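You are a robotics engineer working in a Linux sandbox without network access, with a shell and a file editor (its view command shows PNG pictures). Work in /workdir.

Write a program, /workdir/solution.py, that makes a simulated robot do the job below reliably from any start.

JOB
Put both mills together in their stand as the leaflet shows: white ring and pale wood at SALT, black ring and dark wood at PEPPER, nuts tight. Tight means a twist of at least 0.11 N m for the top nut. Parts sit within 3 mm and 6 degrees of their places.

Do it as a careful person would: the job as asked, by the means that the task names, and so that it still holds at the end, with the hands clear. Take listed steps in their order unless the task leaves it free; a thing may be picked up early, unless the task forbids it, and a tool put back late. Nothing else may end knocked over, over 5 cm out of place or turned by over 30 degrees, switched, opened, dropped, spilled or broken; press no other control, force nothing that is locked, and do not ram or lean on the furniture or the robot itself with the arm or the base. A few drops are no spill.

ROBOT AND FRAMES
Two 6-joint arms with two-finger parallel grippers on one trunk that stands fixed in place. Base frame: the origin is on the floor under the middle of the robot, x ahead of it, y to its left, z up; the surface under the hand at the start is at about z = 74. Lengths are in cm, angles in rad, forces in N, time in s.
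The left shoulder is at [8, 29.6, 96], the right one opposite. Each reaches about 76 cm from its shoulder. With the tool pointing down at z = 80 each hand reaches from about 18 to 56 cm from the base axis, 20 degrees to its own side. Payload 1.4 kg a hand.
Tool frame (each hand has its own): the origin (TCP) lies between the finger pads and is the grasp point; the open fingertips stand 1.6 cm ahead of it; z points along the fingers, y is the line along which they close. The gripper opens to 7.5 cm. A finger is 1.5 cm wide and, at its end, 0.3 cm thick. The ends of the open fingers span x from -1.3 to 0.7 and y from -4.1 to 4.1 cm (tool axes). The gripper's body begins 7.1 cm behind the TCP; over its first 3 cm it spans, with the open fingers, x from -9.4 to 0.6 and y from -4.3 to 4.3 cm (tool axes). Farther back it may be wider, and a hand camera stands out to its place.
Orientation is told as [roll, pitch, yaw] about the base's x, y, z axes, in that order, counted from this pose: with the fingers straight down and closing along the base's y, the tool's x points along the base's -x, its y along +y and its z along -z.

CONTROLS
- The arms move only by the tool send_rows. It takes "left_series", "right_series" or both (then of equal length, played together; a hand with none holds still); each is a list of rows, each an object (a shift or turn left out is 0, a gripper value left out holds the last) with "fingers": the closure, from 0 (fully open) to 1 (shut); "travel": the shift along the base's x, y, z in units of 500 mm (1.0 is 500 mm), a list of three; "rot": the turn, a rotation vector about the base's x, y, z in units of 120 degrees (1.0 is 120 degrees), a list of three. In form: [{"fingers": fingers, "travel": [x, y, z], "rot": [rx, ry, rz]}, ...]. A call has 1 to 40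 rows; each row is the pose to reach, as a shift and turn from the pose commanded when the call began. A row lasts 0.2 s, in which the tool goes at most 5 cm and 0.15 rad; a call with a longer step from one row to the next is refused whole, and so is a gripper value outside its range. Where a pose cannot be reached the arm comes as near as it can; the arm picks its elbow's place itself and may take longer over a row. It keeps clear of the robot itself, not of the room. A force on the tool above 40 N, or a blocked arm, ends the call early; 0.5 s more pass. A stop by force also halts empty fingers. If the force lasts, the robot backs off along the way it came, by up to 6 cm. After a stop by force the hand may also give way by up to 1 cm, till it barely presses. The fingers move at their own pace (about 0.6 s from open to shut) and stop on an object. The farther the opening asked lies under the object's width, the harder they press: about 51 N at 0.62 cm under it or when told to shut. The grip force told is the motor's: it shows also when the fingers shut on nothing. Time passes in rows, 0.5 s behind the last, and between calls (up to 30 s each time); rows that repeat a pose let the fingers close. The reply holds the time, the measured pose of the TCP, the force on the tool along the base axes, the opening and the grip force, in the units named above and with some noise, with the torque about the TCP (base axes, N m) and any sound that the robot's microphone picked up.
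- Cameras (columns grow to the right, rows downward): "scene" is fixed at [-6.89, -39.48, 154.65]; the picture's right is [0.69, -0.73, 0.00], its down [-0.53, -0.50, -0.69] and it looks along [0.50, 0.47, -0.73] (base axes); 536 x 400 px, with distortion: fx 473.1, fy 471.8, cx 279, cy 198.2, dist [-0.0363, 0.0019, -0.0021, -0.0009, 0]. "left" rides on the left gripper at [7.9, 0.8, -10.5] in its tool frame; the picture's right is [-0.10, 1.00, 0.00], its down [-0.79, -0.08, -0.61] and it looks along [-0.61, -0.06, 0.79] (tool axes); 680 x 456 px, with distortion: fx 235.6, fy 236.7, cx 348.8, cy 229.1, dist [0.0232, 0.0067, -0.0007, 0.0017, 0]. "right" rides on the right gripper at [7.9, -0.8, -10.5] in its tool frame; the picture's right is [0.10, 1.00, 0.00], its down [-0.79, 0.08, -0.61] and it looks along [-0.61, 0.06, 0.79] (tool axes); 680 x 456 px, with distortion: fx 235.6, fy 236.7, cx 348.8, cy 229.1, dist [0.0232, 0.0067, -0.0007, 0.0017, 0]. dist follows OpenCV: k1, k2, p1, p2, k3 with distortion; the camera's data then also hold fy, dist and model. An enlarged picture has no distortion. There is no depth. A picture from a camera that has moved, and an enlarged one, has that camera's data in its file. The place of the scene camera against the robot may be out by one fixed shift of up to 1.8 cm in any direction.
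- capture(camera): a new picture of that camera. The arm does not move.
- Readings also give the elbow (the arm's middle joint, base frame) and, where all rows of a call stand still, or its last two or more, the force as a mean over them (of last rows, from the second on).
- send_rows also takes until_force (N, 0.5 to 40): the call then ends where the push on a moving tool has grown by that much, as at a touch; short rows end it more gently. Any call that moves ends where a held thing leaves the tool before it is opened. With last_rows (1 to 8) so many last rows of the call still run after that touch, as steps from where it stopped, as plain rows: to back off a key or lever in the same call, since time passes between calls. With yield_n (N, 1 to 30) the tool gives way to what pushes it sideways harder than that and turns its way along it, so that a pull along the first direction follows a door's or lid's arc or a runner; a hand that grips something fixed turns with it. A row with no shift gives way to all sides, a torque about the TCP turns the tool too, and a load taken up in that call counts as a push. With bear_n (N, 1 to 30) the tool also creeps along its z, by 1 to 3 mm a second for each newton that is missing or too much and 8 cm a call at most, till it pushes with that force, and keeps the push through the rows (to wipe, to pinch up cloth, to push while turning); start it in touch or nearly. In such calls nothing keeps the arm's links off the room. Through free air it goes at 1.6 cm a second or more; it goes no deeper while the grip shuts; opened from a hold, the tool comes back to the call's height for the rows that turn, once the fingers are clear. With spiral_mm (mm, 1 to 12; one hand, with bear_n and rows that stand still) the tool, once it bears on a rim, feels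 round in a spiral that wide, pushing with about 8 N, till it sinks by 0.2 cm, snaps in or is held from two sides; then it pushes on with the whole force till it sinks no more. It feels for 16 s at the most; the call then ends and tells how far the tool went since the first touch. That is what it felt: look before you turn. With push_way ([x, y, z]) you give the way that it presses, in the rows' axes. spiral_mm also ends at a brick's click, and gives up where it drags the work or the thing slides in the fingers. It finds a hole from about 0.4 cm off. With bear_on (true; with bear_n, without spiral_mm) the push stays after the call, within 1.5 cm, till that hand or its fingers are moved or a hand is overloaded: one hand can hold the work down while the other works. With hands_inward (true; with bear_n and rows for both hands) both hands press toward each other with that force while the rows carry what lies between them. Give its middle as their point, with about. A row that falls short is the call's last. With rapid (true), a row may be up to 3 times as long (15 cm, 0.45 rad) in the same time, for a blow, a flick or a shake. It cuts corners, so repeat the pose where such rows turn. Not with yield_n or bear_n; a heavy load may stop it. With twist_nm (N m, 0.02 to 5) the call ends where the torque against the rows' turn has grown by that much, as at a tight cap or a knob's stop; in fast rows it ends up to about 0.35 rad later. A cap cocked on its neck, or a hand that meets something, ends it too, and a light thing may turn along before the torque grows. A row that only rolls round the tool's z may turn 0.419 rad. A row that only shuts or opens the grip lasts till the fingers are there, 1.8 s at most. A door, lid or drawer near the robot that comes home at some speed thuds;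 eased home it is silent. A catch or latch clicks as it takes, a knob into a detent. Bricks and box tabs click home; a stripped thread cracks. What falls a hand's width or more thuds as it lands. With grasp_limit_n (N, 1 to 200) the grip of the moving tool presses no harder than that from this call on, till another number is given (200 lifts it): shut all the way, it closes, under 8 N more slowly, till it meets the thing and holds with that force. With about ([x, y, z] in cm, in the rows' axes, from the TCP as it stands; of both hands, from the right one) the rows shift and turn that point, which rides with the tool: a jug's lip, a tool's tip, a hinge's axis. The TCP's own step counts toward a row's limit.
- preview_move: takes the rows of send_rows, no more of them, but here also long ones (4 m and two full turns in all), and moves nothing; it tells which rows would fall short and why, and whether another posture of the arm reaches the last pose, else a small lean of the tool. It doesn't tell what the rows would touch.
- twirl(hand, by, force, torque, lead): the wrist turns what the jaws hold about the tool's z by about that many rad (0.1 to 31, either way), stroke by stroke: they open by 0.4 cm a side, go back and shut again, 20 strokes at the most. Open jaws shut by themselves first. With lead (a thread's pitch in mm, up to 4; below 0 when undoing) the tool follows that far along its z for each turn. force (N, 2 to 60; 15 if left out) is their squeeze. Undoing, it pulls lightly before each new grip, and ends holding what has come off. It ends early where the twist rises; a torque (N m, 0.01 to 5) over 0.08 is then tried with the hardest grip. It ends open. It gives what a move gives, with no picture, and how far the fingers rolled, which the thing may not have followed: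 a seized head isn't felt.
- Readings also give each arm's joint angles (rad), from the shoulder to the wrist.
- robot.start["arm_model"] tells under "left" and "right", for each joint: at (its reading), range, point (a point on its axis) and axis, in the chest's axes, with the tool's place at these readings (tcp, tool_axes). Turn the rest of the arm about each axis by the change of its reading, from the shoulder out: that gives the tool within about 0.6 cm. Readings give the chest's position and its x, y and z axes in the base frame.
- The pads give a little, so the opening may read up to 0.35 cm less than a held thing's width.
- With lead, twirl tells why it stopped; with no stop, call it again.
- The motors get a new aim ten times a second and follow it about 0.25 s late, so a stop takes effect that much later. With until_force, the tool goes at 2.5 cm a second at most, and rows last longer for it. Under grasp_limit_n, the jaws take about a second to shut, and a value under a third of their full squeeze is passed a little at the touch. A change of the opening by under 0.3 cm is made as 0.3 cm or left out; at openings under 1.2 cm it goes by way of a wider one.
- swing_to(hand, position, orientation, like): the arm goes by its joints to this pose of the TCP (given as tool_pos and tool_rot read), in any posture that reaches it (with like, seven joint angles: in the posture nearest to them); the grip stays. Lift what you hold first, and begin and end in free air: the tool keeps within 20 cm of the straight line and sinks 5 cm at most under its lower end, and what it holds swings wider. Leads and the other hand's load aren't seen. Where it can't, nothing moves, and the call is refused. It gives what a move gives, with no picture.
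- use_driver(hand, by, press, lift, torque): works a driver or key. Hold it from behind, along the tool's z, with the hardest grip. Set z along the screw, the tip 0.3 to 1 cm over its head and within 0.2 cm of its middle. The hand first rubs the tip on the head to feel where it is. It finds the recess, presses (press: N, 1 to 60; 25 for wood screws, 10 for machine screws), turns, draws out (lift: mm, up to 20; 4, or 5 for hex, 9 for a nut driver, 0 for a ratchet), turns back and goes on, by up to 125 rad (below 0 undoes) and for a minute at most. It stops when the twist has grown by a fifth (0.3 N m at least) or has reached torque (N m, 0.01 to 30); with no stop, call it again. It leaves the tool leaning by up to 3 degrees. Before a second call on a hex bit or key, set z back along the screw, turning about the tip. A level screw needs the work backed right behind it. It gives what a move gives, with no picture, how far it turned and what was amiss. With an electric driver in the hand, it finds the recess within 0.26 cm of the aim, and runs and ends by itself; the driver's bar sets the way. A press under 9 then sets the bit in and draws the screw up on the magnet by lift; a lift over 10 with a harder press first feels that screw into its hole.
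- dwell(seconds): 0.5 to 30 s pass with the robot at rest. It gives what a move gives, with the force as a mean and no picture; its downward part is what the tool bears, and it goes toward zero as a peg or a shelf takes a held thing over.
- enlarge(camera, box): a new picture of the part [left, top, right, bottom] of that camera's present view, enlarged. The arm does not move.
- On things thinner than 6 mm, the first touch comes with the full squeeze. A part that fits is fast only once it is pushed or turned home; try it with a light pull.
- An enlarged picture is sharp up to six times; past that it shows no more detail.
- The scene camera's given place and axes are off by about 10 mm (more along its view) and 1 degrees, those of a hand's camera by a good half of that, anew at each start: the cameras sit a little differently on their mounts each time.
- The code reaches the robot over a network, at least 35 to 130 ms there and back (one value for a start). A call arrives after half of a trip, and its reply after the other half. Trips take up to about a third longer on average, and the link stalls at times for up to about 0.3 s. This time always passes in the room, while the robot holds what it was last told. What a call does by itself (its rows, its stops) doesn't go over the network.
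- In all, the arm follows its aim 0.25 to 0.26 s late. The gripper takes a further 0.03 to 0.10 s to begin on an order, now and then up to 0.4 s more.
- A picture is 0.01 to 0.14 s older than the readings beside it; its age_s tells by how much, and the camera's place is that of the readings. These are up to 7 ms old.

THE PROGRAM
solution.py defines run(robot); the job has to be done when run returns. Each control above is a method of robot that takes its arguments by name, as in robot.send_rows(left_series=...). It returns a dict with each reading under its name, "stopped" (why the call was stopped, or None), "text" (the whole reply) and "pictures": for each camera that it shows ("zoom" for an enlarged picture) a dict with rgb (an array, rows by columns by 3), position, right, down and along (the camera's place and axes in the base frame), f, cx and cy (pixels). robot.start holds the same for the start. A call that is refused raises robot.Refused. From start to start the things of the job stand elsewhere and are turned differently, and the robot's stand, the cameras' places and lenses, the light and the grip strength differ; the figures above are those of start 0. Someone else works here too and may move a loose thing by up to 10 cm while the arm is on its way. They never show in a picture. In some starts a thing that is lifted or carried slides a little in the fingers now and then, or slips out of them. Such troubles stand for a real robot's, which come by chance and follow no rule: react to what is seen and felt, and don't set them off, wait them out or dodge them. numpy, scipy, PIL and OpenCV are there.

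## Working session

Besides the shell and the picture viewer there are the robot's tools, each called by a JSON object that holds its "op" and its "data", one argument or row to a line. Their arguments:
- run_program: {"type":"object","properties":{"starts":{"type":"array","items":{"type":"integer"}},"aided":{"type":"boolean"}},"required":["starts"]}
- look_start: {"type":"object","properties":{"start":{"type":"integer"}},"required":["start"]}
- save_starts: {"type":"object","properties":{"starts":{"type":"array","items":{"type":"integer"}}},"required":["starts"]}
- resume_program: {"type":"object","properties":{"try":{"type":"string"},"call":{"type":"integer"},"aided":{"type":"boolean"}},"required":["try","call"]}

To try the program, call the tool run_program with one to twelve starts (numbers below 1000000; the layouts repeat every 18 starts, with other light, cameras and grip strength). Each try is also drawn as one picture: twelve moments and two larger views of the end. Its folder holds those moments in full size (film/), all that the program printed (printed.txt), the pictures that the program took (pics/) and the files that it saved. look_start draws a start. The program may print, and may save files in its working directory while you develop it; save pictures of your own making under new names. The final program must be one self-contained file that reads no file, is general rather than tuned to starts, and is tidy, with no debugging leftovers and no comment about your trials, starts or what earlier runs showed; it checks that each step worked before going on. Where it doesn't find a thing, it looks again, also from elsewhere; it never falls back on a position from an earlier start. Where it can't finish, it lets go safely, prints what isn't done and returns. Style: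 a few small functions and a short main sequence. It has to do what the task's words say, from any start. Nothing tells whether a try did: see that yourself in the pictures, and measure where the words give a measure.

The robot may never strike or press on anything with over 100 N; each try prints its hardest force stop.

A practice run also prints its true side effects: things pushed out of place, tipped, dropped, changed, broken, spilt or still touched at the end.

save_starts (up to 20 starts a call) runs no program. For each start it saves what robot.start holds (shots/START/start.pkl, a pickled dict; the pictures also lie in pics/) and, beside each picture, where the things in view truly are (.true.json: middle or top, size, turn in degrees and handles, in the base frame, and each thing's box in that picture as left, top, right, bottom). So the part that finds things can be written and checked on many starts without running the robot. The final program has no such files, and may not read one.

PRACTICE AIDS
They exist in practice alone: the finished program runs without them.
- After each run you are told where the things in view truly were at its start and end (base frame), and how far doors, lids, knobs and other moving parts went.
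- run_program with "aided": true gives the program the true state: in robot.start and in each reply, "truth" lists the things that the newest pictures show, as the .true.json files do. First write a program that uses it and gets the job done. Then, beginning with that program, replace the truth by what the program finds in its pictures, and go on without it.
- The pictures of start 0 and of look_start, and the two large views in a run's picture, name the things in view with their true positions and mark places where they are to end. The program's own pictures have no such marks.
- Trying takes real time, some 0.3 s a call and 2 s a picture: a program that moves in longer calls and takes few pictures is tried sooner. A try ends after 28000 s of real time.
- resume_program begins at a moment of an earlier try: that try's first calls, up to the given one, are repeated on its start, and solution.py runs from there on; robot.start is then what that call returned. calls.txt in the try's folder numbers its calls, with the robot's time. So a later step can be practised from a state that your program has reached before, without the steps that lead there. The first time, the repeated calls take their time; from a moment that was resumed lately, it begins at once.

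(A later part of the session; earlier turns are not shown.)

```bash
cd /workdir && cat src/50_plan.py src/60_parts.py src/70_bench.py
```

```text
# ---------------------------------------------------------------- keeping clear of things

def hand_balls(width):
    """Balls (x, y, z, radius in the tool's frame) that cover the fingers, the gripper's body and the camera."""
    fingers, balls = Fingers(width), []
    for z in (1.45, 0.4, -0.8, -2.0, -3.3, -4.6, -5.8):
        back, thickness = fingers.back(z), fingers.thickness(z)
        faces = fingers.half + np.array([0.15, thickness - 0.15] if thickness > 0.6 else [thickness / 2])
        balls.append(grid(np.linspace(0.47, back + 0.15, int(2 - back / 1.4)), np.r_[faces, -faces], [z], [0.15]))
    balls += [grid(np.linspace(-9, 0.2, 7), np.linspace(-4.2, 4.2, 7), [-6.7], [0.4]),
              grid(np.linspace(-8.2, -0.6, 3), np.linspace(-3.2, 3.2, 3), [-8.6], [1.6]),
              grid([-4.39], [0], [-12.5, -15.5, -18.5], [3.6]),
              grid([0.5, 2.5, 4.5, 6.5], [0], [-11.7], [1.1]),
              grid([8.6], [-0.8, 0.8], [-11.4], [1.6])]
    return np.vstack(balls)


def arm_balls(side, q):
    """Balls along the forearm and the wrist."""
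    elbow, wrist, swivel = (frame[..., None, :3, 3] for frame in joint_frames(side, q)[2:5])
    centres = np.concatenate([elbow + (wrist - elbow) * np.linspace(0, 1, 6)[:, None], swivel], -2)
    return np.concatenate([centres, np.full(centres.shape[:-1] + (1,), 4.5)], -1)


def placed_balls(poses, balls):
    centres = carry(poses, balls[:, :3])
    return np.concatenate([centres, np.broadcast_to(balls[:, 3:], centres.shape[:-1] + (1,))], -1)


def block(T, half):
    """A box about the pose T as planes (outward normal, distance)."""
    normals = np.vstack([T[:3, :3].T, -T[:3, :3].T])
    return np.c_[normals, normals @ T[:3, 3] + np.r_[half, half]]


BEAM = block(shift(4.75, 0, 81), (11.75, 45.5, 7))
TRUNK = [[-6, 0, 4, 200], [6, 30, 7, 102], [6, -30, 7, 102]]


class Obstacles:
    """Upright posts (x, y, radius, top), convex blocks, balls and the table."""

    def __init__(self, posts, blocks, balls):
        self.posts, self.blocks, self.balls = np.reshape(posts, (-1, 4)), blocks, np.reshape(balls, (-1, 4))

    def distance(self, balls, table=True):
        """The least gap for each set of balls. The table is known so well that it needs hardly any."""
        centres, radii = balls[..., :3].astype(np.float32), balls[..., 3]
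        gap = np.full(radii.shape, np.inf)
        for x, y, radius, top in self.posts:
            beside, above = np.hypot(centres[..., 0] - x, centres[..., 1] - y) - radius, centres[..., 2] - top
            gap = np.minimum(gap, np.where((beside > 0) & (above > 0), np.hypot(beside, above), np.maximum(beside, above)))
        for planes in self.blocks:
            gap = np.minimum(gap, (centres @ planes[:, :3].T - planes[:, 3]).max(-1))
        low, high = centres.reshape(-1, 3).min(0), centres.reshape(-1, 3).max(0)
        for ball in self.balls:
            if norm(np.clip(ball[:3], low, high) - ball[:3]) < ball[3] + 12:
                gap = np.minimum(gap, norm(centres - ball[:3], axis=-1) - ball[3])
        over_table = centres[..., 2] - radii - TABLE if table else np.inf
        return np.minimum(gap - radii, np.where(over_table > 0.15, over_table + 2.5, over_table)).min(-1)


def joint_room(arm, poses):
    """Joint angles for the poses, and how far these are from the arm's limits (about in cm; negative: beyond)."""
    q, stretch = joint_angles(arm.side, arm.as_read(poses))
    return q, np.minimum(stretch - 1.3, 15 * (np.minimum(q - JOINT_LOW, JOINT_HIGH - q).min(-1) - 0.04))


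def clearance(arm, poses, balls, obstacles, q=None):
    q = joint_angles(arm.side, poses)[0] if q is None else q
    return obstacles.distance(np.concatenate([placed_balls(poses, balls), arm_balls(arm.side, q)], -2))


def swing(arm, start, end, step=1.5):
    """Poses from start (left out) to end with the joints turning evenly."""
    q = arm.joints_for(np.array([start, end]))
    fine = q[0] + np.linspace(0, 1, 13)[:, None] * (q[1] - q[0])
    tools = joint_frames(arm.side, fine)[-1]
    legs = displacement(tools[:-1], tools[1:])
    count = int(12 * max(norm(legs[:, :3], axis=1).max() / step, norm(legs[:, 3:], axis=1).max() / (0.035 * step))) + 1
    q = q[0] + np.linspace(0, 1, count + 1)[1:, None] * (q[1] - q[0])
    return arm.pose_at(q)


def stopovers(arm, T):
    """The pose T and poses in reach above it and towards the shoulder."""
    back = unit((SHOULDERS[arm.side] - T[:3, 3]) * [1, 1, 0])
    heights = [T[2, 3] + 5] + [z for z in (92, 98, 104, 110) if z > T[2, 3] + 7]
    steps = np.array([np.r_[back * pull + UP * (z - T[2, 3]), 0, 0, 0] for z in heights for pull in (0, 5, 12, 22)])
    poses = displaced(T, steps)
    return [T, *poses[joint_room(arm, poses)[1] > 0]]


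def find_way(arm, goal, balls, obstacles):
    """A clear way from the tool's pose to the goal as a list of corners, or None. The gap to the obstacles has to
    grow away from both ends, up to a margin that is as wide as can be had."""
    start = arm.pose
    ends = np.array([start, goal])
    at_ends, known = clearance(arm, ends, balls, obstacles), {}
    outs, ins = stopovers(arm, start), stopovers(arm, goal)

    def is_clear(a, b, margin, slope):
        key = (a.tobytes(), b.tobytes())
        if key not in known:
            poses = swing(arm, a, b)
            known[key] = clearance(arm, poses, balls, obstacles), norm(poses[:, None, :3, 3] - ends[:, :3, 3], axis=-1)
        gaps, away = known[key]
        return np.all(gaps >= np.minimum(margin, (at_ends - 0.25 + slope * away).min(1)))

    ways = sorted(([start, a, b, goal] for a in outs for b in ins),
                  key=lambda way: norm(np.diff([T[:3, 3] for T in way], axis=0), axis=1).sum())
    for margin, slope in ((7.0, 0.3), (3.0, 0.1), (1.2, 0.1)):
        for way in ways:
            if all(is_clear(way[k], way[k + 1], margin, slope) for k in (0, 2, 1)):
                return [T for k, T in enumerate(way) if k == 0 or T is not way[k - 1]]
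    return None


def travel(arm, goal, balls, obstacles):
    """Goes to the goal round the obstacles; tells whether it got there."""
    way = find_way(arm, goal, balls, obstacles)
    if way is None:
        return False
    legs = [swing(arm, a, b, 3.0 if norm(a[:3, 3] - b[:3, 3]) > 12 else 2.0) for a, b in zip(way, way[1:])]
    return not arm.follow(np.concatenate([np.concatenate([leg, leg[-1:]]) for leg in legs]))


# ---------------------------------------------------------------- the parts and the ways to hold them

class Hold:
    """A way to hold a part: at a height over its foot, by a point of the tool, with the fingers at an angle to its
    axis (0 is from its top) and the camera towards its foot unless flipped. pose is the part's in the tool's frame."""

    def __init__(self, height, point, angle, flip, cost):
        self.point, self.cost = np.array(point), cost
        self.pose = inv(hand_pose(UP * height, 0.0, rad(angle)) @ spin(2, flip) @ shift(*-self.point))


class Kind:
    """A kind of part. It goes into the mill with the main hold, where it is so wide, at one of the angles, the best
    first; the spare holds are for a part that lies or is far away. Three heights of its foot in the mill: at entry
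    it meets the mill, at gate it has to go into a close fit, and at seat it is home."""

    def __init__(self, name, shape, force, width, main, angles, spares, entry, gate, seat):
        self.name, self.shape, self.force, self.entry, self.gate, self.seat = name, shape, force, entry, gate, seat
        self.width, self.opening = width, FULL_OPENING if width > 4 else width + 2.4
        heights = np.linspace(0, shape.height, int(shape.height / 0.8) + 1)
        self.balls = np.array([[0, 0, z, np.interp(z, *shape.profile.T[::-1])] for z in heights])
        self.mill_holds = [Hold(*main, angle, 0.0, 0.1 * rank) for rank, angle in enumerate(angles)]
        spares = [main] + [(height, (0, 0, depth)) for height, depth in spares]
        others = [Hold(*place, angle, flip, 0.6 + 0.15 * rank + 0.003 * angle) for rank, place in enumerate(spares)
                  for flip in (0.0, np.pi) for angle in (20, 35, 45, 52, 60, 68, 76, 90, 105, 120, 128, 135, 145, 160)]
        self.holds = self.mill_holds + [hold for hold in others if self.clears_palm(hold)]

    def clears_palm(self, hold):
        x, _, z = carry(hold.pose, self.balls[:, :3]).T
        return not np.any((z < Fingers.BASE + 0.4) & (x > -9.8) & (x < 1.0))


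TIP = 90.4
KINDS = SPINDLES, RINGS, BARRELS, HEADS, NUTS = (
    Kind("spindle", SPINDLE, 30, 0.5, (9.5, (-0.2, 0, 0.3)), (40, 30, 50, 20, 58), [(4.5, 0.9), (7, 1.1), (11, 1.2)], 76.0, 76.0, 75.2),
    Kind("ring", RING, 15, 3.65, (1.2, (0, 0, 1.0)), (45, 38, 30, 49), [(0.4, 1.0)], TIP, None, 76.3),
    Kind("barrel", BARREL, 30, 4.7, (8.8, (-0.4, 0, 0)), (45, 52, 38, 58, 30, 20), [(8.7, 0.9), (5.5, 0.9), (1.2, 0.9)], TIP, 77.9, 76.0),
    Kind("head", HEAD, 25, 5.1, (2.3, (-0.2, 0, 0.4)), (38, 45, 30, 20, 50), [(3.3, 1.1), (1.9, 1.0)], TIP, TIP, 85.0),
    Kind("nut", NUT, 20, 2.07, (1.25, (0, 0, 0.9)), (25, 32, 18, 38, 44, 48), [(0.65, 1.0), (1.0, 1.15)], TIP, TIP, 89.4))
COLOURED = (RINGS, BARRELS, HEADS)


class Part:
    """A part, with the pose of its foot; pale is None for those that are alike in both mills."""

    def __init__(self, kind, pale, pose):
        self.kind, self.pale, self.pose = kind, pale, pose

    @property
    def foot(self):
        return self.pose[:3, 3]

    @property
    def middle(self):
        return carry(self.pose, self.kind.shape.middle[None])[0]

    @property
    def stands(self):
        return self.pose[2, 2] > 0.97

    def posts(self):
        if not self.stands:
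            balls = placed_balls(self.pose, self.kind.balls)
            return [[x, y, r, z + r] for x, y, z, r in balls[np.r_[1:len(balls):2, -1]]]
        x, y, z = self.foot
        if self.kind is SPINDLES:
            return [[x, y, 1.75, z + 2.9], [x, y, 0.4, z + SPINDLE.height]]
        return [[x, y, self.kind.shape.radius, z + self.kind.shape.height]]


def resting(shape, pose, play):
    """A guess for a shape at rest that may have been shifted by about play; one that lies may lean on something."""
    give = 0 if abs(pose[2, 2]) > 0.97 else min(play, 0.7)
    turns = (0.003 + 0.09 * give, 0.003 + 0.09 * give, 0.03 + 0.2 * give)
    return Guess(shape, pose, loose(pose, shift(*carry(pose, shape.heart[None])[0]), (play, play, 0.08 + 0.3 * give), turns))


# ---------------------------------------------------------------- the bench

class Mill:
    def __init__(self, name, pale, socket):
        self.name, self.pale, self.socket = name, pale, socket
        self.parts, self.begun, self.tight = {}, 0, False


NO_LEAFLET = block(shift(100, 0, TABLE), (20, 100, 27))


class Bench:
    """The robot and all that is known about the things on the table."""

    def __init__(self, robot):
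        self.link = Link(robot)
        self.arms, self.mills = self.link.arms, [Mill("salt", True, SOCKETS[0]), Mill("pepper", False, SOCKETS[1])]
        self.parts, self.stand, self.leaflet, self.table, self.known = [], None, NO_LEAFLET, None, False

    def socket(self, mill):
        return carry(self.stand, mill.socket[None])[0]

    def in_mill(self, mill, height):
        """The pose of a part in the mill with its foot at that height."""
        return shift(*self.socket(mill)[:2], height) @ spin(2, yaw_of(self.stand))

    def on_axis(self, point):
        return any(norm((self.socket(mill) - point)[:2]) < 1.5 for mill in self.mills)

    def over_stand(self, point):
        return np.all(abs(carry(inv(self.stand), point[None])[0, :2]) < STAND.HALF)

    def unheld(self):
        return [part for part in self.parts if all(part is not arm.held for arm in self.arms)]

    def loose(self, kind):
        return [part for part in self.parts if part.kind is kind and all(part is not mill.parts.get(kind) for mill in self.mills)]

    def missing(self):
        return [kind for kind in KINDS if sum(part.kind is kind for part in self.parts) < len(self.mills)]

    def is_new(self, part):
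        twins = [known for known in self.parts if known.kind is part.kind and known.pale == part.pale]
        apart = all(norm(known.middle - part.middle) > 1.8 for known in self.parts) and self.room_round(part, part.pose) > -1.7
        return len(twins) < 1 + (part.pale is None) and apart

    def outlines(self):
        """For each known thing, points whose hull holds it."""
        corners, circle = grid([-1, 1], [-1, 1], [-1, 1]), carry(spin(2, rad(np.arange(0, 360, 45))), np.eye(3)[:1])[:, 0]
        things = [carry(self.stand @ shift(z=-1), corners * np.r_[np.add(STAND.HALF, 0.4), 1.2])]
        if self.leaflet is not NO_LEAFLET:
            inner = np.linalg.lstsq(self.leaflet[:6, :3], self.leaflet[:6, 3], rcond=None)[0] + self.leaflet[0, :3] * 5 - UP * 8
            things.append(HalfspaceIntersection(self.leaflet * [1, 1, 1, -1], inner).intersections)
        for part in self.parts:
            profile = part.kind.shape.profile
            for piece in (profile[:7], profile[7:]) if part.kind is SPINDLES else (profile,):
                things.append(carry(part.pose, np.vstack([(r + 0.5) * circle + (z + up) * UP for r, z in piece for up in (-0.3, 0.3)])))
        return things

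    def obstacles(self, without=(), arm_at=None):
        """The things on the table, and the arm and its poses given as arm_at."""
        balls = []
        if arm_at:
            arm, poses = arm_at[0], np.reshape(arm_at[1], (-1, 4, 4))
            hand = np.array([[0, 0, -1, 4.5], [-4.4, 0, -8, 7.5], [-4.4, 0, -16, 4.5], [7, 0, -11.4, 3.5]])
            if arm.held:
                hand = np.vstack([hand, placed_balls(arm.in_hand, arm.held.kind.balls[::2])])
            balls = np.concatenate([arm_balls(arm.side, joint_angles(arm.side, poses)[0]), placed_balls(poses, hand)], 1)
        if self.table is None:
            return Obstacles(TRUNK, [self.leaflet, block(shift(50, 0, TABLE), (80, 100, 16))], balls)
        posts = [post for part in self.unheld() if part not in without for post in part.posts()]
        return Obstacles(TRUNK + posts, [BEAM, self.leaflet, block(self.stand @ shift(z=-1), (*STAND.HALF, 1))], balls)

    def is_free(self, arm, pose):
        """Whether the empty hand can be at that pose."""
        q, room = joint_room(arm, pose)
        return room > 0.3 and clearance(arm, pose, hand_balls(arm.width), self.obstacles(), q) > 1.5

    def room_round(self, part, places, without=()):
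        return self.obstacles([part, *without]).distance(placed_balls(places, part.kind.balls), table=False)

    def try_to_go(self, arm, goal):
        balls = hand_balls(arm.width)
        if arm.held:
            balls = np.vstack([balls, placed_balls(arm.in_hand, arm.held.kind.balls[1:])])
        return travel(arm, goal, balls, self.obstacles(arm_at=(arm.other, arm.other.pose)))

    def go(self, arm, goal):
        if not self.try_to_go(arm, goal):
            self.try_to_go(arm.other, parking(arm.other))
            if not self.try_to_go(arm, goal):
                raise Trouble(f"the {arm.side} arm did not get through")

    def park(self, arm):
        if norm(displacement(arm.pose, parking(arm))[:3]) > 3:
            self.go(arm, parking(arm))

    def hiders(self, view, guess):
        """The fingers and the other parts, which may stand in the way of the view."""
        others = [part for part in self.parts if view.shows(view.project(part.middle[None]), -300)[0]
                  and not (part.kind.shape is guess.shape and norm(part.middle - guess.middle) < 2)]
        return view.fingers + [(part.kind.shape, part.pose) for part in others]

    def measure(self, views, *guesses):
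        measure(views, guesses, self.hiders)

    def best_guess(self, views, *rounds):
        """The guess that fits the views best. Each round's are wilder than the last one's and have to fit clearly
        better; beyond the second round they are only tried while none is good."""
        best, score = None, -1.0
        for rank, guesses in enumerate(rounds):
            for guess in guesses if rank < 2 or min(best.qualities) < Guess.GOOD else ():
                self.measure(views, guess)
                if min(guess.qualities) - 0.03 * rank ** 2 > score:
                    best, score = guess, min(guess.qualities) - 0.03 * rank ** 2
        return best


def over_table(arm, outward, reach, z, tilt):
    """The tool's pose at that reach from the shoulder, swung outward by so many degrees."""
    heading = rad(outward) * np.sign(SHOULDERS[arm.side][1])
    return hand_pose(np.r_[SHOULDERS[arm.side][:2] + reach * np.array([np.cos(heading), np.sin(heading)]), z],
                     heading, rad(tilt))


def parking(arm):
    return over_table(arm, 45, 30, 101, 12)
```

```bash
cd /workdir && cat src/74_survey.py src/78_choose.py
```

```text
# ---------------------------------------------------------------- finding things on the table

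SURVEY = ((-40, 30, 99, 5), (-32, 45, 99, 20), (0, 45, 99, 20), (5, 26, 99, 4), (32, 45, 99, 20), (55, 26, 99, 4))
CELL = 0.5
CELLS = np.dstack(np.meshgrid(np.arange(0, 115, CELL), np.arange(-90, 90, CELL)))


def glance(bench, arm, place):
    """Two pictures of the table from one of the survey's places."""
    bench.park(arm.other)
    there = bench.try_to_go(arm, over_table(arm, *place))
    return [arm.enlarge(np.array([across, 0.0]), 0.544) for across in (0.3, 0.71) if there]


def bare_map(views, z):
    """For each cell at that height: from 1 where all the views show the table behind it to -1 where none does."""
    total, count = np.zeros((2, *CELLS.shape[:2]), np.float32)
    for view in views:
        pixels = view.project(np.dstack([CELLS, np.full(CELLS.shape[:2], z)]))
        total += view.shows(pixels) * (1 - 2 * sample(view.covered(), pixels))
        count += view.shows(pixels)
    return total / np.maximum(count, 1)


def match(bare, inside, outside, yaws):
    """Where on the map the points inside are covered and those outside are bare: score up to 1, and pose."""
    best, half = (-1.0, None), int(norm(outside, axis=1).max() / CELL) + 1
    for yaw in yaws:
        pattern = np.zeros((2 * half + 1, 2 * half + 1), np.float32)
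        for points, weight in ((inside, -0.5), (outside, 0.5)):
            columns, rows = (points @ spin(2, yaw)[:2, :2].T / CELL + half).round().astype(int).T
            np.add.at(pattern, (rows, columns), weight / len(points))
        _, score, _, (column, row) = cv2.minMaxLoc(cv2.filter2D(bare, -1, pattern, borderType=cv2.BORDER_CONSTANT))
        if score > best[0]:
            best = score, upright(np.r_[CELLS[row, column], TABLE], yaw)
    return best


def stand_in(views):
    """The stand's rough pose if the views show it, else None."""
    points = grid(np.arange(-14, 14.1, 0.5), np.arange(-8, 8.1, 0.5))
    beyond = (abs(points) - STAND.HALF).max(1)
    score, pose = match(bare_map(views, TABLE + STAND.HEIGHT), points[beyond < -0.6], points[beyond > 1.2], rad(np.arange(0, 180, 5)))
    return shift(z=STAND.HEIGHT) @ pose if score > 0.6 else None


def find_stand(bench):
    """Looks for the stand; returns the arm that sees it, and its pose either way round."""
    for place in SURVEY:
        for arm in bench.arms:
            rough = stand_in(glance(bench, arm, place))
            if rough is None:
                continue
            view = arm.look(rough[:3, 3], 24)
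            fit = fit_stand(view, rough, spread([1.5] * 3, 0.05, 0.05, 0.07))[0]
            if fit.quality > 0.72 and fit.visible > 0.85:
                return arm, upright(view.at_height(view.project(fit.pose[None, :3, 3]), rough[2, 3])[0], yaw_of(fit.pose))
    raise Trouble("the stand was not found")


def calibrate(bench):
    """Finds the stand and measures both arms against it."""
    finder, stand = find_stand(bench)
    calibration = Calibration(bench.arms, stand)
    calibration.observe(finder)
    for arm in (finder, finder.other):
        bench.park(arm.other)
        seen = 0
        for pose in calibration_poses(arm, calibration.stand()[:3, 3], 14):
            seen += seen < 8 and bench.try_to_go(arm, pose) and calibration.observe(arm)
        if seen < 5:
            raise Trouble(f"the {arm.side} camera did not see enough of the stand")
        arm.table_tint = np.median(calibration.tints[arm.side], 0)
    bench.stand = calibration.stand() @ spin(2, np.pi * (calibration.votes < 0))


def leaflet_in(bare):
    """The leaflet, which leans back from a straight foot, as a convex block."""
    face = grid(np.arange(0.5, 6, 0.5), np.arange(-20, 20.1, 0.5))
    front = grid(np.arange(-4, -0.9, 0.5), np.arange(-22, 22.1, 1.0))
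    sides = grid(np.arange(-2, 3, 0.5), np.r_[-25:-21.9:0.25, 22:25.1:0.25])
    score, foot = match(bare, face, np.vstack([front, sides]), rad(np.arange(-75, 76, 3)))
    if score < 0.5:
        return NO_LEAFLET
    slope = (foot @ spin(1, rad(25)))[:3, 0]
    return np.vstack([block(foot @ shift(9.5, 0, 13), (10, 21.5, 14)), np.r_[-slope, 0.5 - slope @ foot[:3, 3]]])


def patches(bench, view):
    """The patches in the view that are neither the table nor a known thing: their middles and areas (cm2)."""
    mask = view.covered().astype(np.uint8)
    for points in bench.outlines():
        if carry(inv(view.pose), points)[:, 2].min() > 1:
            cv2.fillConvexPoly(mask, cv2.convexHull(view.project(points).astype(np.int32)), 0)
    mask = cv2.morphologyEx(mask, cv2.MORPH_OPEN, np.ones((3, 3)))
    _, _, boxes, middles = cv2.connectedComponentsWithStats(cv2.morphologyEx(mask, cv2.MORPH_CLOSE, np.ones((5, 5))))
    whole = view.shows(boxes[:, :2], 1) & view.shows(boxes[:, :2] + boxes[:, 2:4], 1)
    sights, depths = view.at_height(middles, TABLE + 1.5) - view.eye, 1 / norm(view.rays(middles), axis=1)
    areas = boxes[:, 4] * (norm(sights, axis=1) / view.f) ** 2 * depths ** 3
    keep = whole & (areas > 0.6) & (areas < 70) & (norm(sights, axis=1) < 70)
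    return list(zip(middles[keep], areas[keep]))


def best_views(views, point, count):
    showing = [view for view in views if view.shows(view.project(point[None]), 25)[0]]
    return sorted(showing, key=lambda view: norm(view.eye - point))[:count]


def is_pale(view, guess):
    """Whether the part's side that faces the camera is brighter than a dark part would be."""
    toward = carry(inv(guess.pose), view.eye[None])[0]
    angles = np.arctan2(toward[1], toward[0]) + np.linspace(-0.9, 0.9, 7)
    heights = np.linspace(0.3, 0.95, 6) * guess.shape.height
    points = [[r * np.cos(a), r * np.sin(a), z] for z, r in zip(heights, np.interp(heights, *guess.shape.profile.T[::-1]))
              for a in angles]
    colours = sample(view.rgb, view.project(carry(guess.pose, np.array([points]))))
    return np.median(tints(colours)[..., 2]) - view.table_tint[2] > -0.7


def ways_to_rest(bench, shape, view, pixel, heights=(0,)):
    """Guesses for a shape that rests on the table or the stand, upright first. Its heart shows round that pixel or,
    if it lies, a point of its axis at one of the heights over its heart."""
    for rest in shape.rests():
        lies = abs(rest[2, 2]) < 0.97
        for yaw, height in grid(rad(np.arange(0, 360, 30)), heights) if lies else [(0, 0)]:
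            point = carry(spin(2, yaw) @ rest, (shape.heart + height * UP)[None])[0]
            low, high = (np.r_[(view.at_height(pixel[None], point[2] + z)[0] - point)[:2], z] for z in (0, STAND.HEIGHT))
            yield resting(shape, upright(high if bench.over_stand(high) else low, yaw) @ rest,
                          0.2 + 0.3 * shape.radius + 0.1 * lies * shape.height)


def likeness(bench, views, part):
    """Measures a part in the views that show it best; tells how well its outline was met there."""
    guess = resting(part.kind.shape, part.pose, 0.25)
    bench.measure(best_views(views, part.middle, 4), guess)
    part.pose = guess.pose
    return np.mean(sorted(guess.qualities or [0])[-2:]) + 0.04 * guess.pose[2, 2]


def identify(bench, views, view, middle, area, fallen):
    """The missing part that makes that patch of the view, or None. fallen lets it lie in any way."""
    guesses = []
    for kind in bench.missing():
        if not 0.15 - 0.1 * fallen < area / (2 * kind.shape.radius * min(kind.shape.height + 1, 4 * kind.shape.radius)) < 1.8:
            continue
        ways = ways_to_rest(bench, kind.shape, view, middle, (0, 4, 8) if kind is SPINDLES else (0,))
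        for guess in islice(ways, None if fallen else 1):
            bench.measure([view], guess)
            guesses.append((guess.quality, kind, guess))
    best = (Guess.MET if fallen else 0.64, None)
    for quality, kind, guess in sorted(guesses, key=lambda entry: -entry[0])[:4]:
        if quality > Guess.MET:
            part = Part(kind, is_pale(view, guess) if kind in COLOURED else None, guess.pose)
            best = max(best, ((2 * likeness(bench, views, part) + quality) / 3, part), key=lambda entry: entry[0])
    return best[1]


def gather(bench, views, fallen):
    """Adds the missing parts that the views show to the bench; those that seem to have fallen get a closer look."""
    tried = []
    while bench.missing():
        found = [(view, middle, area, view.at_height(middle[None], TABLE + 1.5)[0])
                 for view in views for middle, area in patches(bench, view)]
        for view, middle, area, spot in sorted(found, key=lambda patch: norm(patch[3] - patch[0].eye)):
            near = [seen for seen, place in tried if norm(place - spot) < 2]
            if view in near or len(near) > 2:
                continue
            tried.append((view, spot))
            part = identify(bench, views, view, middle, area, fallen)
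            if part and bench.is_new(part) and (not fallen or inspect(bench, part)):
                bench.parts.append(part)
                break
        else:
            return


def recheck_stand(bench, views):
    """Makes sure that the stand is where it was, or finds where it has gone."""
    for pose, play in ((bench.stand, 0.2), (stand_in(views), 1.0)):
        if pose is not None:
            turn = wrap(yaw_of(pose) - yaw_of(bench.stand), np.pi)
            guess = Guess(STAND, upright(pose[:3, 3], yaw_of(bench.stand) + turn), spread(play, play, 0.01, 1e-4, 1e-4, play / 12))
            bench.measure(best_views(views, guess.middle, 4), guess)
            if guess.quality > Guess.MET:
                bench.stand = guess.pose if norm(guess.middle - bench.stand[:3, 3]) > 0.4 else bench.stand
                return
    raise Trouble("the stand is gone")


# ---------------------------------------------------------------- choosing holds and places
# A table of ease has an entry for each hold and each of the TURNS of the hand round the part's axis.

TURNS = rad(np.arange(0, 360, 7.5))
QUARTER, BACK_OFF, LIFT, IMPOSSIBLE, EASIEST = 12, 5.5, 2.5, -9.0, 4.7


def hiding(arm, poses, obstacles):
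    """How much the things hide from the camera, at each row of poses, what is between the fingers at its first."""
    aim = poses[:, :1, None, :3, 3]
    sights = aim + unit((poses @ arm.mount)[:, :, None, :3, 3] - aim) * np.arange(2.5, 11, 2)[:, None]
    return np.clip(0.7 - obstacles.distance(np.pad(sights, ((0, 0), (0, 0), (0, 0), (0, 1))), table=False), 0, 1).sum(1)


def ease(arm, way, grips, opening, obstacles):
    """How easy it is to take a part along the way with each of the grips (its poses in the tool's frame) and to
    back off at the end with open fingers, judged by the gaps to things and to the arm's limits, and by the camera's
    view; level jaws are best."""
    poses = way @ spin(2, TURNS)[:, None] @ inv(grips)[:, None, None]
    poses = np.concatenate([poses, poses[:, :, -1:] @ shift(z=-BACK_OFF * np.array([0.5, 1]))], 2)
    table, rows = np.full(poses.shape[:2], IMPOSSIBLE), (poses[..., 0, 2, 2] < 0) & (abs(poses[..., 0, 2, 1]) < 0.56)
    rows &= joint_angles(arm.side, poses)[1].min(-1) > -3
    if rows.any():
        q, room = joint_room(arm, poses[rows])
        rows[rows], q, room = room.min(1) > 0, q[room.min(1) > 0], room[room.min(1) > 0].min(1)
    if rows.any():
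        gaps = clearance(arm, poses[rows], hand_balls(opening), obstacles, q).min(1)
        score = 1.6 + 0.3 * np.minimum(room, 2) + np.minimum(gaps, 2.5) - 0.3 * np.minimum(q[:, 0, 5] ** 2, 3)
        score -= 3 * poses[rows][:, 0, 2, 1] ** 2 + hiding(arm, poses[rows][:, -3:], obstacles)
        table[rows] = np.where(gaps > 0.45, np.maximum(score, 0.1), IMPOSSIBLE)
    return table


def grips_of(holds):
    return np.array([hold.pose for hold in holds])


def ease_at(bench, arm, part, place, grips):
    """The ease of taking the part up from that place, or of putting it down there."""
    return ease(arm, shift(z=np.array([LIFT, 0])) @ place, grips, part.kind.opening, bench.obstacles([part]))


def lowest(kind, grip):
    """How low the foot can be taken; with a ring, the spindle's tip would meet the gripper's body."""
    return max(kind.seat, TIP + 0.6 + (grip[2, 3] - Fingers.BASE) / grip[2, 2]) if kind is RINGS else kind.seat


def clockwise_run(table):
    """For each entry, how many follow each other clockwise from it on through which the hand can go."""
    return np.cumprod([np.roll(table, k, -1) > 0 for k in range(19)], 0).sum(0)


def ease_in(bench, arm, part, mill, grips):
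    """The ease of putting the part into the mill. A nut has to be given its first turn too."""
    kind, obstacles, tables = part.kind, bench.obstacles([part, *mill.parts.values()]), []
    for grip in grips:
        heights = np.linspace(kind.entry + 2, lowest(kind, grip), 4)
        tables.append(ease(arm, bench.in_mill(mill, heights), grip[None], kind.opening, obstacles)[0])
    if kind is NUTS:
        run = clockwise_run(np.array(tables))
        return np.where(run > 4, tables + 0.15 * np.minimum(run - 11, 0), IMPOSSIBLE)
    return np.array(tables)


class Move:
    """The best way to carry a part with one grip, given both arms' tables of ease for taking and putting.
    With a period, the hand's turn round the part has to be the same at both ends but for so many entries."""

    def __init__(self, bench, part, takes, puts, place, period=1):
        holds, self.part, self.place = part.kind.holds[:puts.shape[1]], part, place
        takes, puts = takes[:, :len(holds)], np.tile(puts.reshape(2, len(holds), -1, period).max(2), len(TURNS) // period)
        scores = np.minimum(takes, puts) + 0.2 * np.maximum(takes, puts) - np.array([[hold.cost] for hold in holds])
        scores[np.minimum(takes, puts) < 0] = IMPOSSIBLE
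        side, hold, turn = np.unravel_index(scores.argmax(), scores.shape)
        self.arm, self.hold, self.score = bench.arms[side], holds[hold], scores.max()
        self.grip = self.hold.pose @ spin(2, -TURNS[turn])

    def __bool__(self):
        return bool(self.score > IMPOSSIBLE)


def free_places(bench, part, near, lying=False):
    """Poses in which the part can stand or lie on the table with room round it, the nearest to the point first."""
    spots = grid(np.arange(22, 64, 5.0), np.arange(-60, 61, 6.0), [0.0])
    reach = np.min([norm(spots[:, :2] - shoulder[:2], axis=1) for shoulder in SHOULDERS.values()], 0)
    on_table = sample(blur(bench.table, 5 / CELL), (spots[None, :, :2] - CELLS[0, 0]) / CELL)[0] > 0.5
    spots = spots[on_table & (reach > 28) & (reach < 58)]
    spots = spots[np.argsort(norm(spots[:, :2] - near[:2], axis=1))]
    if lying:
        places = (upright(spots[:, None], rad(np.arange(0, 360, 45))) @ part.kind.shape.lying()).reshape(-1, 4, 4)
    else:
        places = shift(*(spots + TABLE * UP).T)
    return places[bench.room_round(part, places) > 3]


def best_of(moves, good=5.0):
    """The first good one of the moves, else the best."""
    best = None
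    for move in moves:
        if move and move.score > good:
            return move
        if move and (best is None or move.score > best.score):
            best = move
    return best


def ease_of_all(bench, part, place):
    return np.array([ease_at(bench, arm, part, place, grips_of(part.kind.holds)) for arm in bench.arms])


def effort(kind, tables):
    """From tables of ease, the effort of one step with each arm and hold."""
    best = np.full((*tables.shape[:-2], len(kind.holds)), IMPOSSIBLE)
    best[..., :tables.shape[-2]] = tables.max(-1)
    return np.where(best > 0, 1 + (EASIEST - best) ** 2 / 2 + [hold.cost for hold in kind.holds], np.inf)


def some(places, count):
    """So many of the places, taken the more thinly the later they come."""
    return places[np.unique((np.linspace(0, 1, count) ** 1.5 * (len(places) - 1)).astype(int))] if len(places) else places


def choose(bench, part, mill):
    """The next move for the part: into the mill, else to the first of the places on the table by way of which it
    gets there with the least effort, being taken in another way at each."""
    kind, here = part.kind, ease_of_all(bench, part, part.pose)
    into = np.array([ease_in(bench, arm, part, mill, grips_of(kind.mill_holds)) for arm in bench.arms])
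    direct = Move(bench, part, here, into, None, QUARTER if kind is SPINDLES else 1)
    if direct.score > 3 or here.max() < 0:
        return direct
    places, tables, between = [], [], (part.foot + bench.socket(mill)) / 2
    for lying, count in ((False, 20), (True, 60)):
        places += list(some(free_places(bench, part, between, lying), count))
        tables += [ease_of_all(bench, part, place) for place in places[len(tables):]]
        steps, onward = effort(kind, np.array(tables)), np.full(len(places), np.inf)
        for _ in range(4):
            in_hand = np.minimum(effort(kind, into), (steps + onward[:, None, None]).min(0))
            onward = (steps + in_hand).min((1, 2))
        totals = (effort(kind, here) + steps).min((1, 2)) + onward
        if totals.min() < 10 or direct:
            break
    if totals.min() >= ((effort(kind, here) + effort(kind, into)).min() if direct else np.inf):
        return direct
    return Move(bench, part, here, tables[totals.argmin()], places[totals.argmin()])


def make_room(bench, part):
    """A move that takes a neighbour away from the part."""
    others = [other for kind in KINDS for other in bench.loose(kind) if other is not part and norm(other.middle - part.middle) < 15]
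    for other in sorted(others, key=lambda other: norm(other.middle - part.middle)):
        here, places = ease_of_all(bench, other, other.pose), free_places(bench, other, other.foot, not other.stands)
        places = places[norm(places[:, :3, 3] - part.middle, axis=1) > 22]
        move = best_of(Move(bench, other, here, ease_of_all(bench, other, place), place) for place in some(places, 20))
        if move:
            return move
    return None
```

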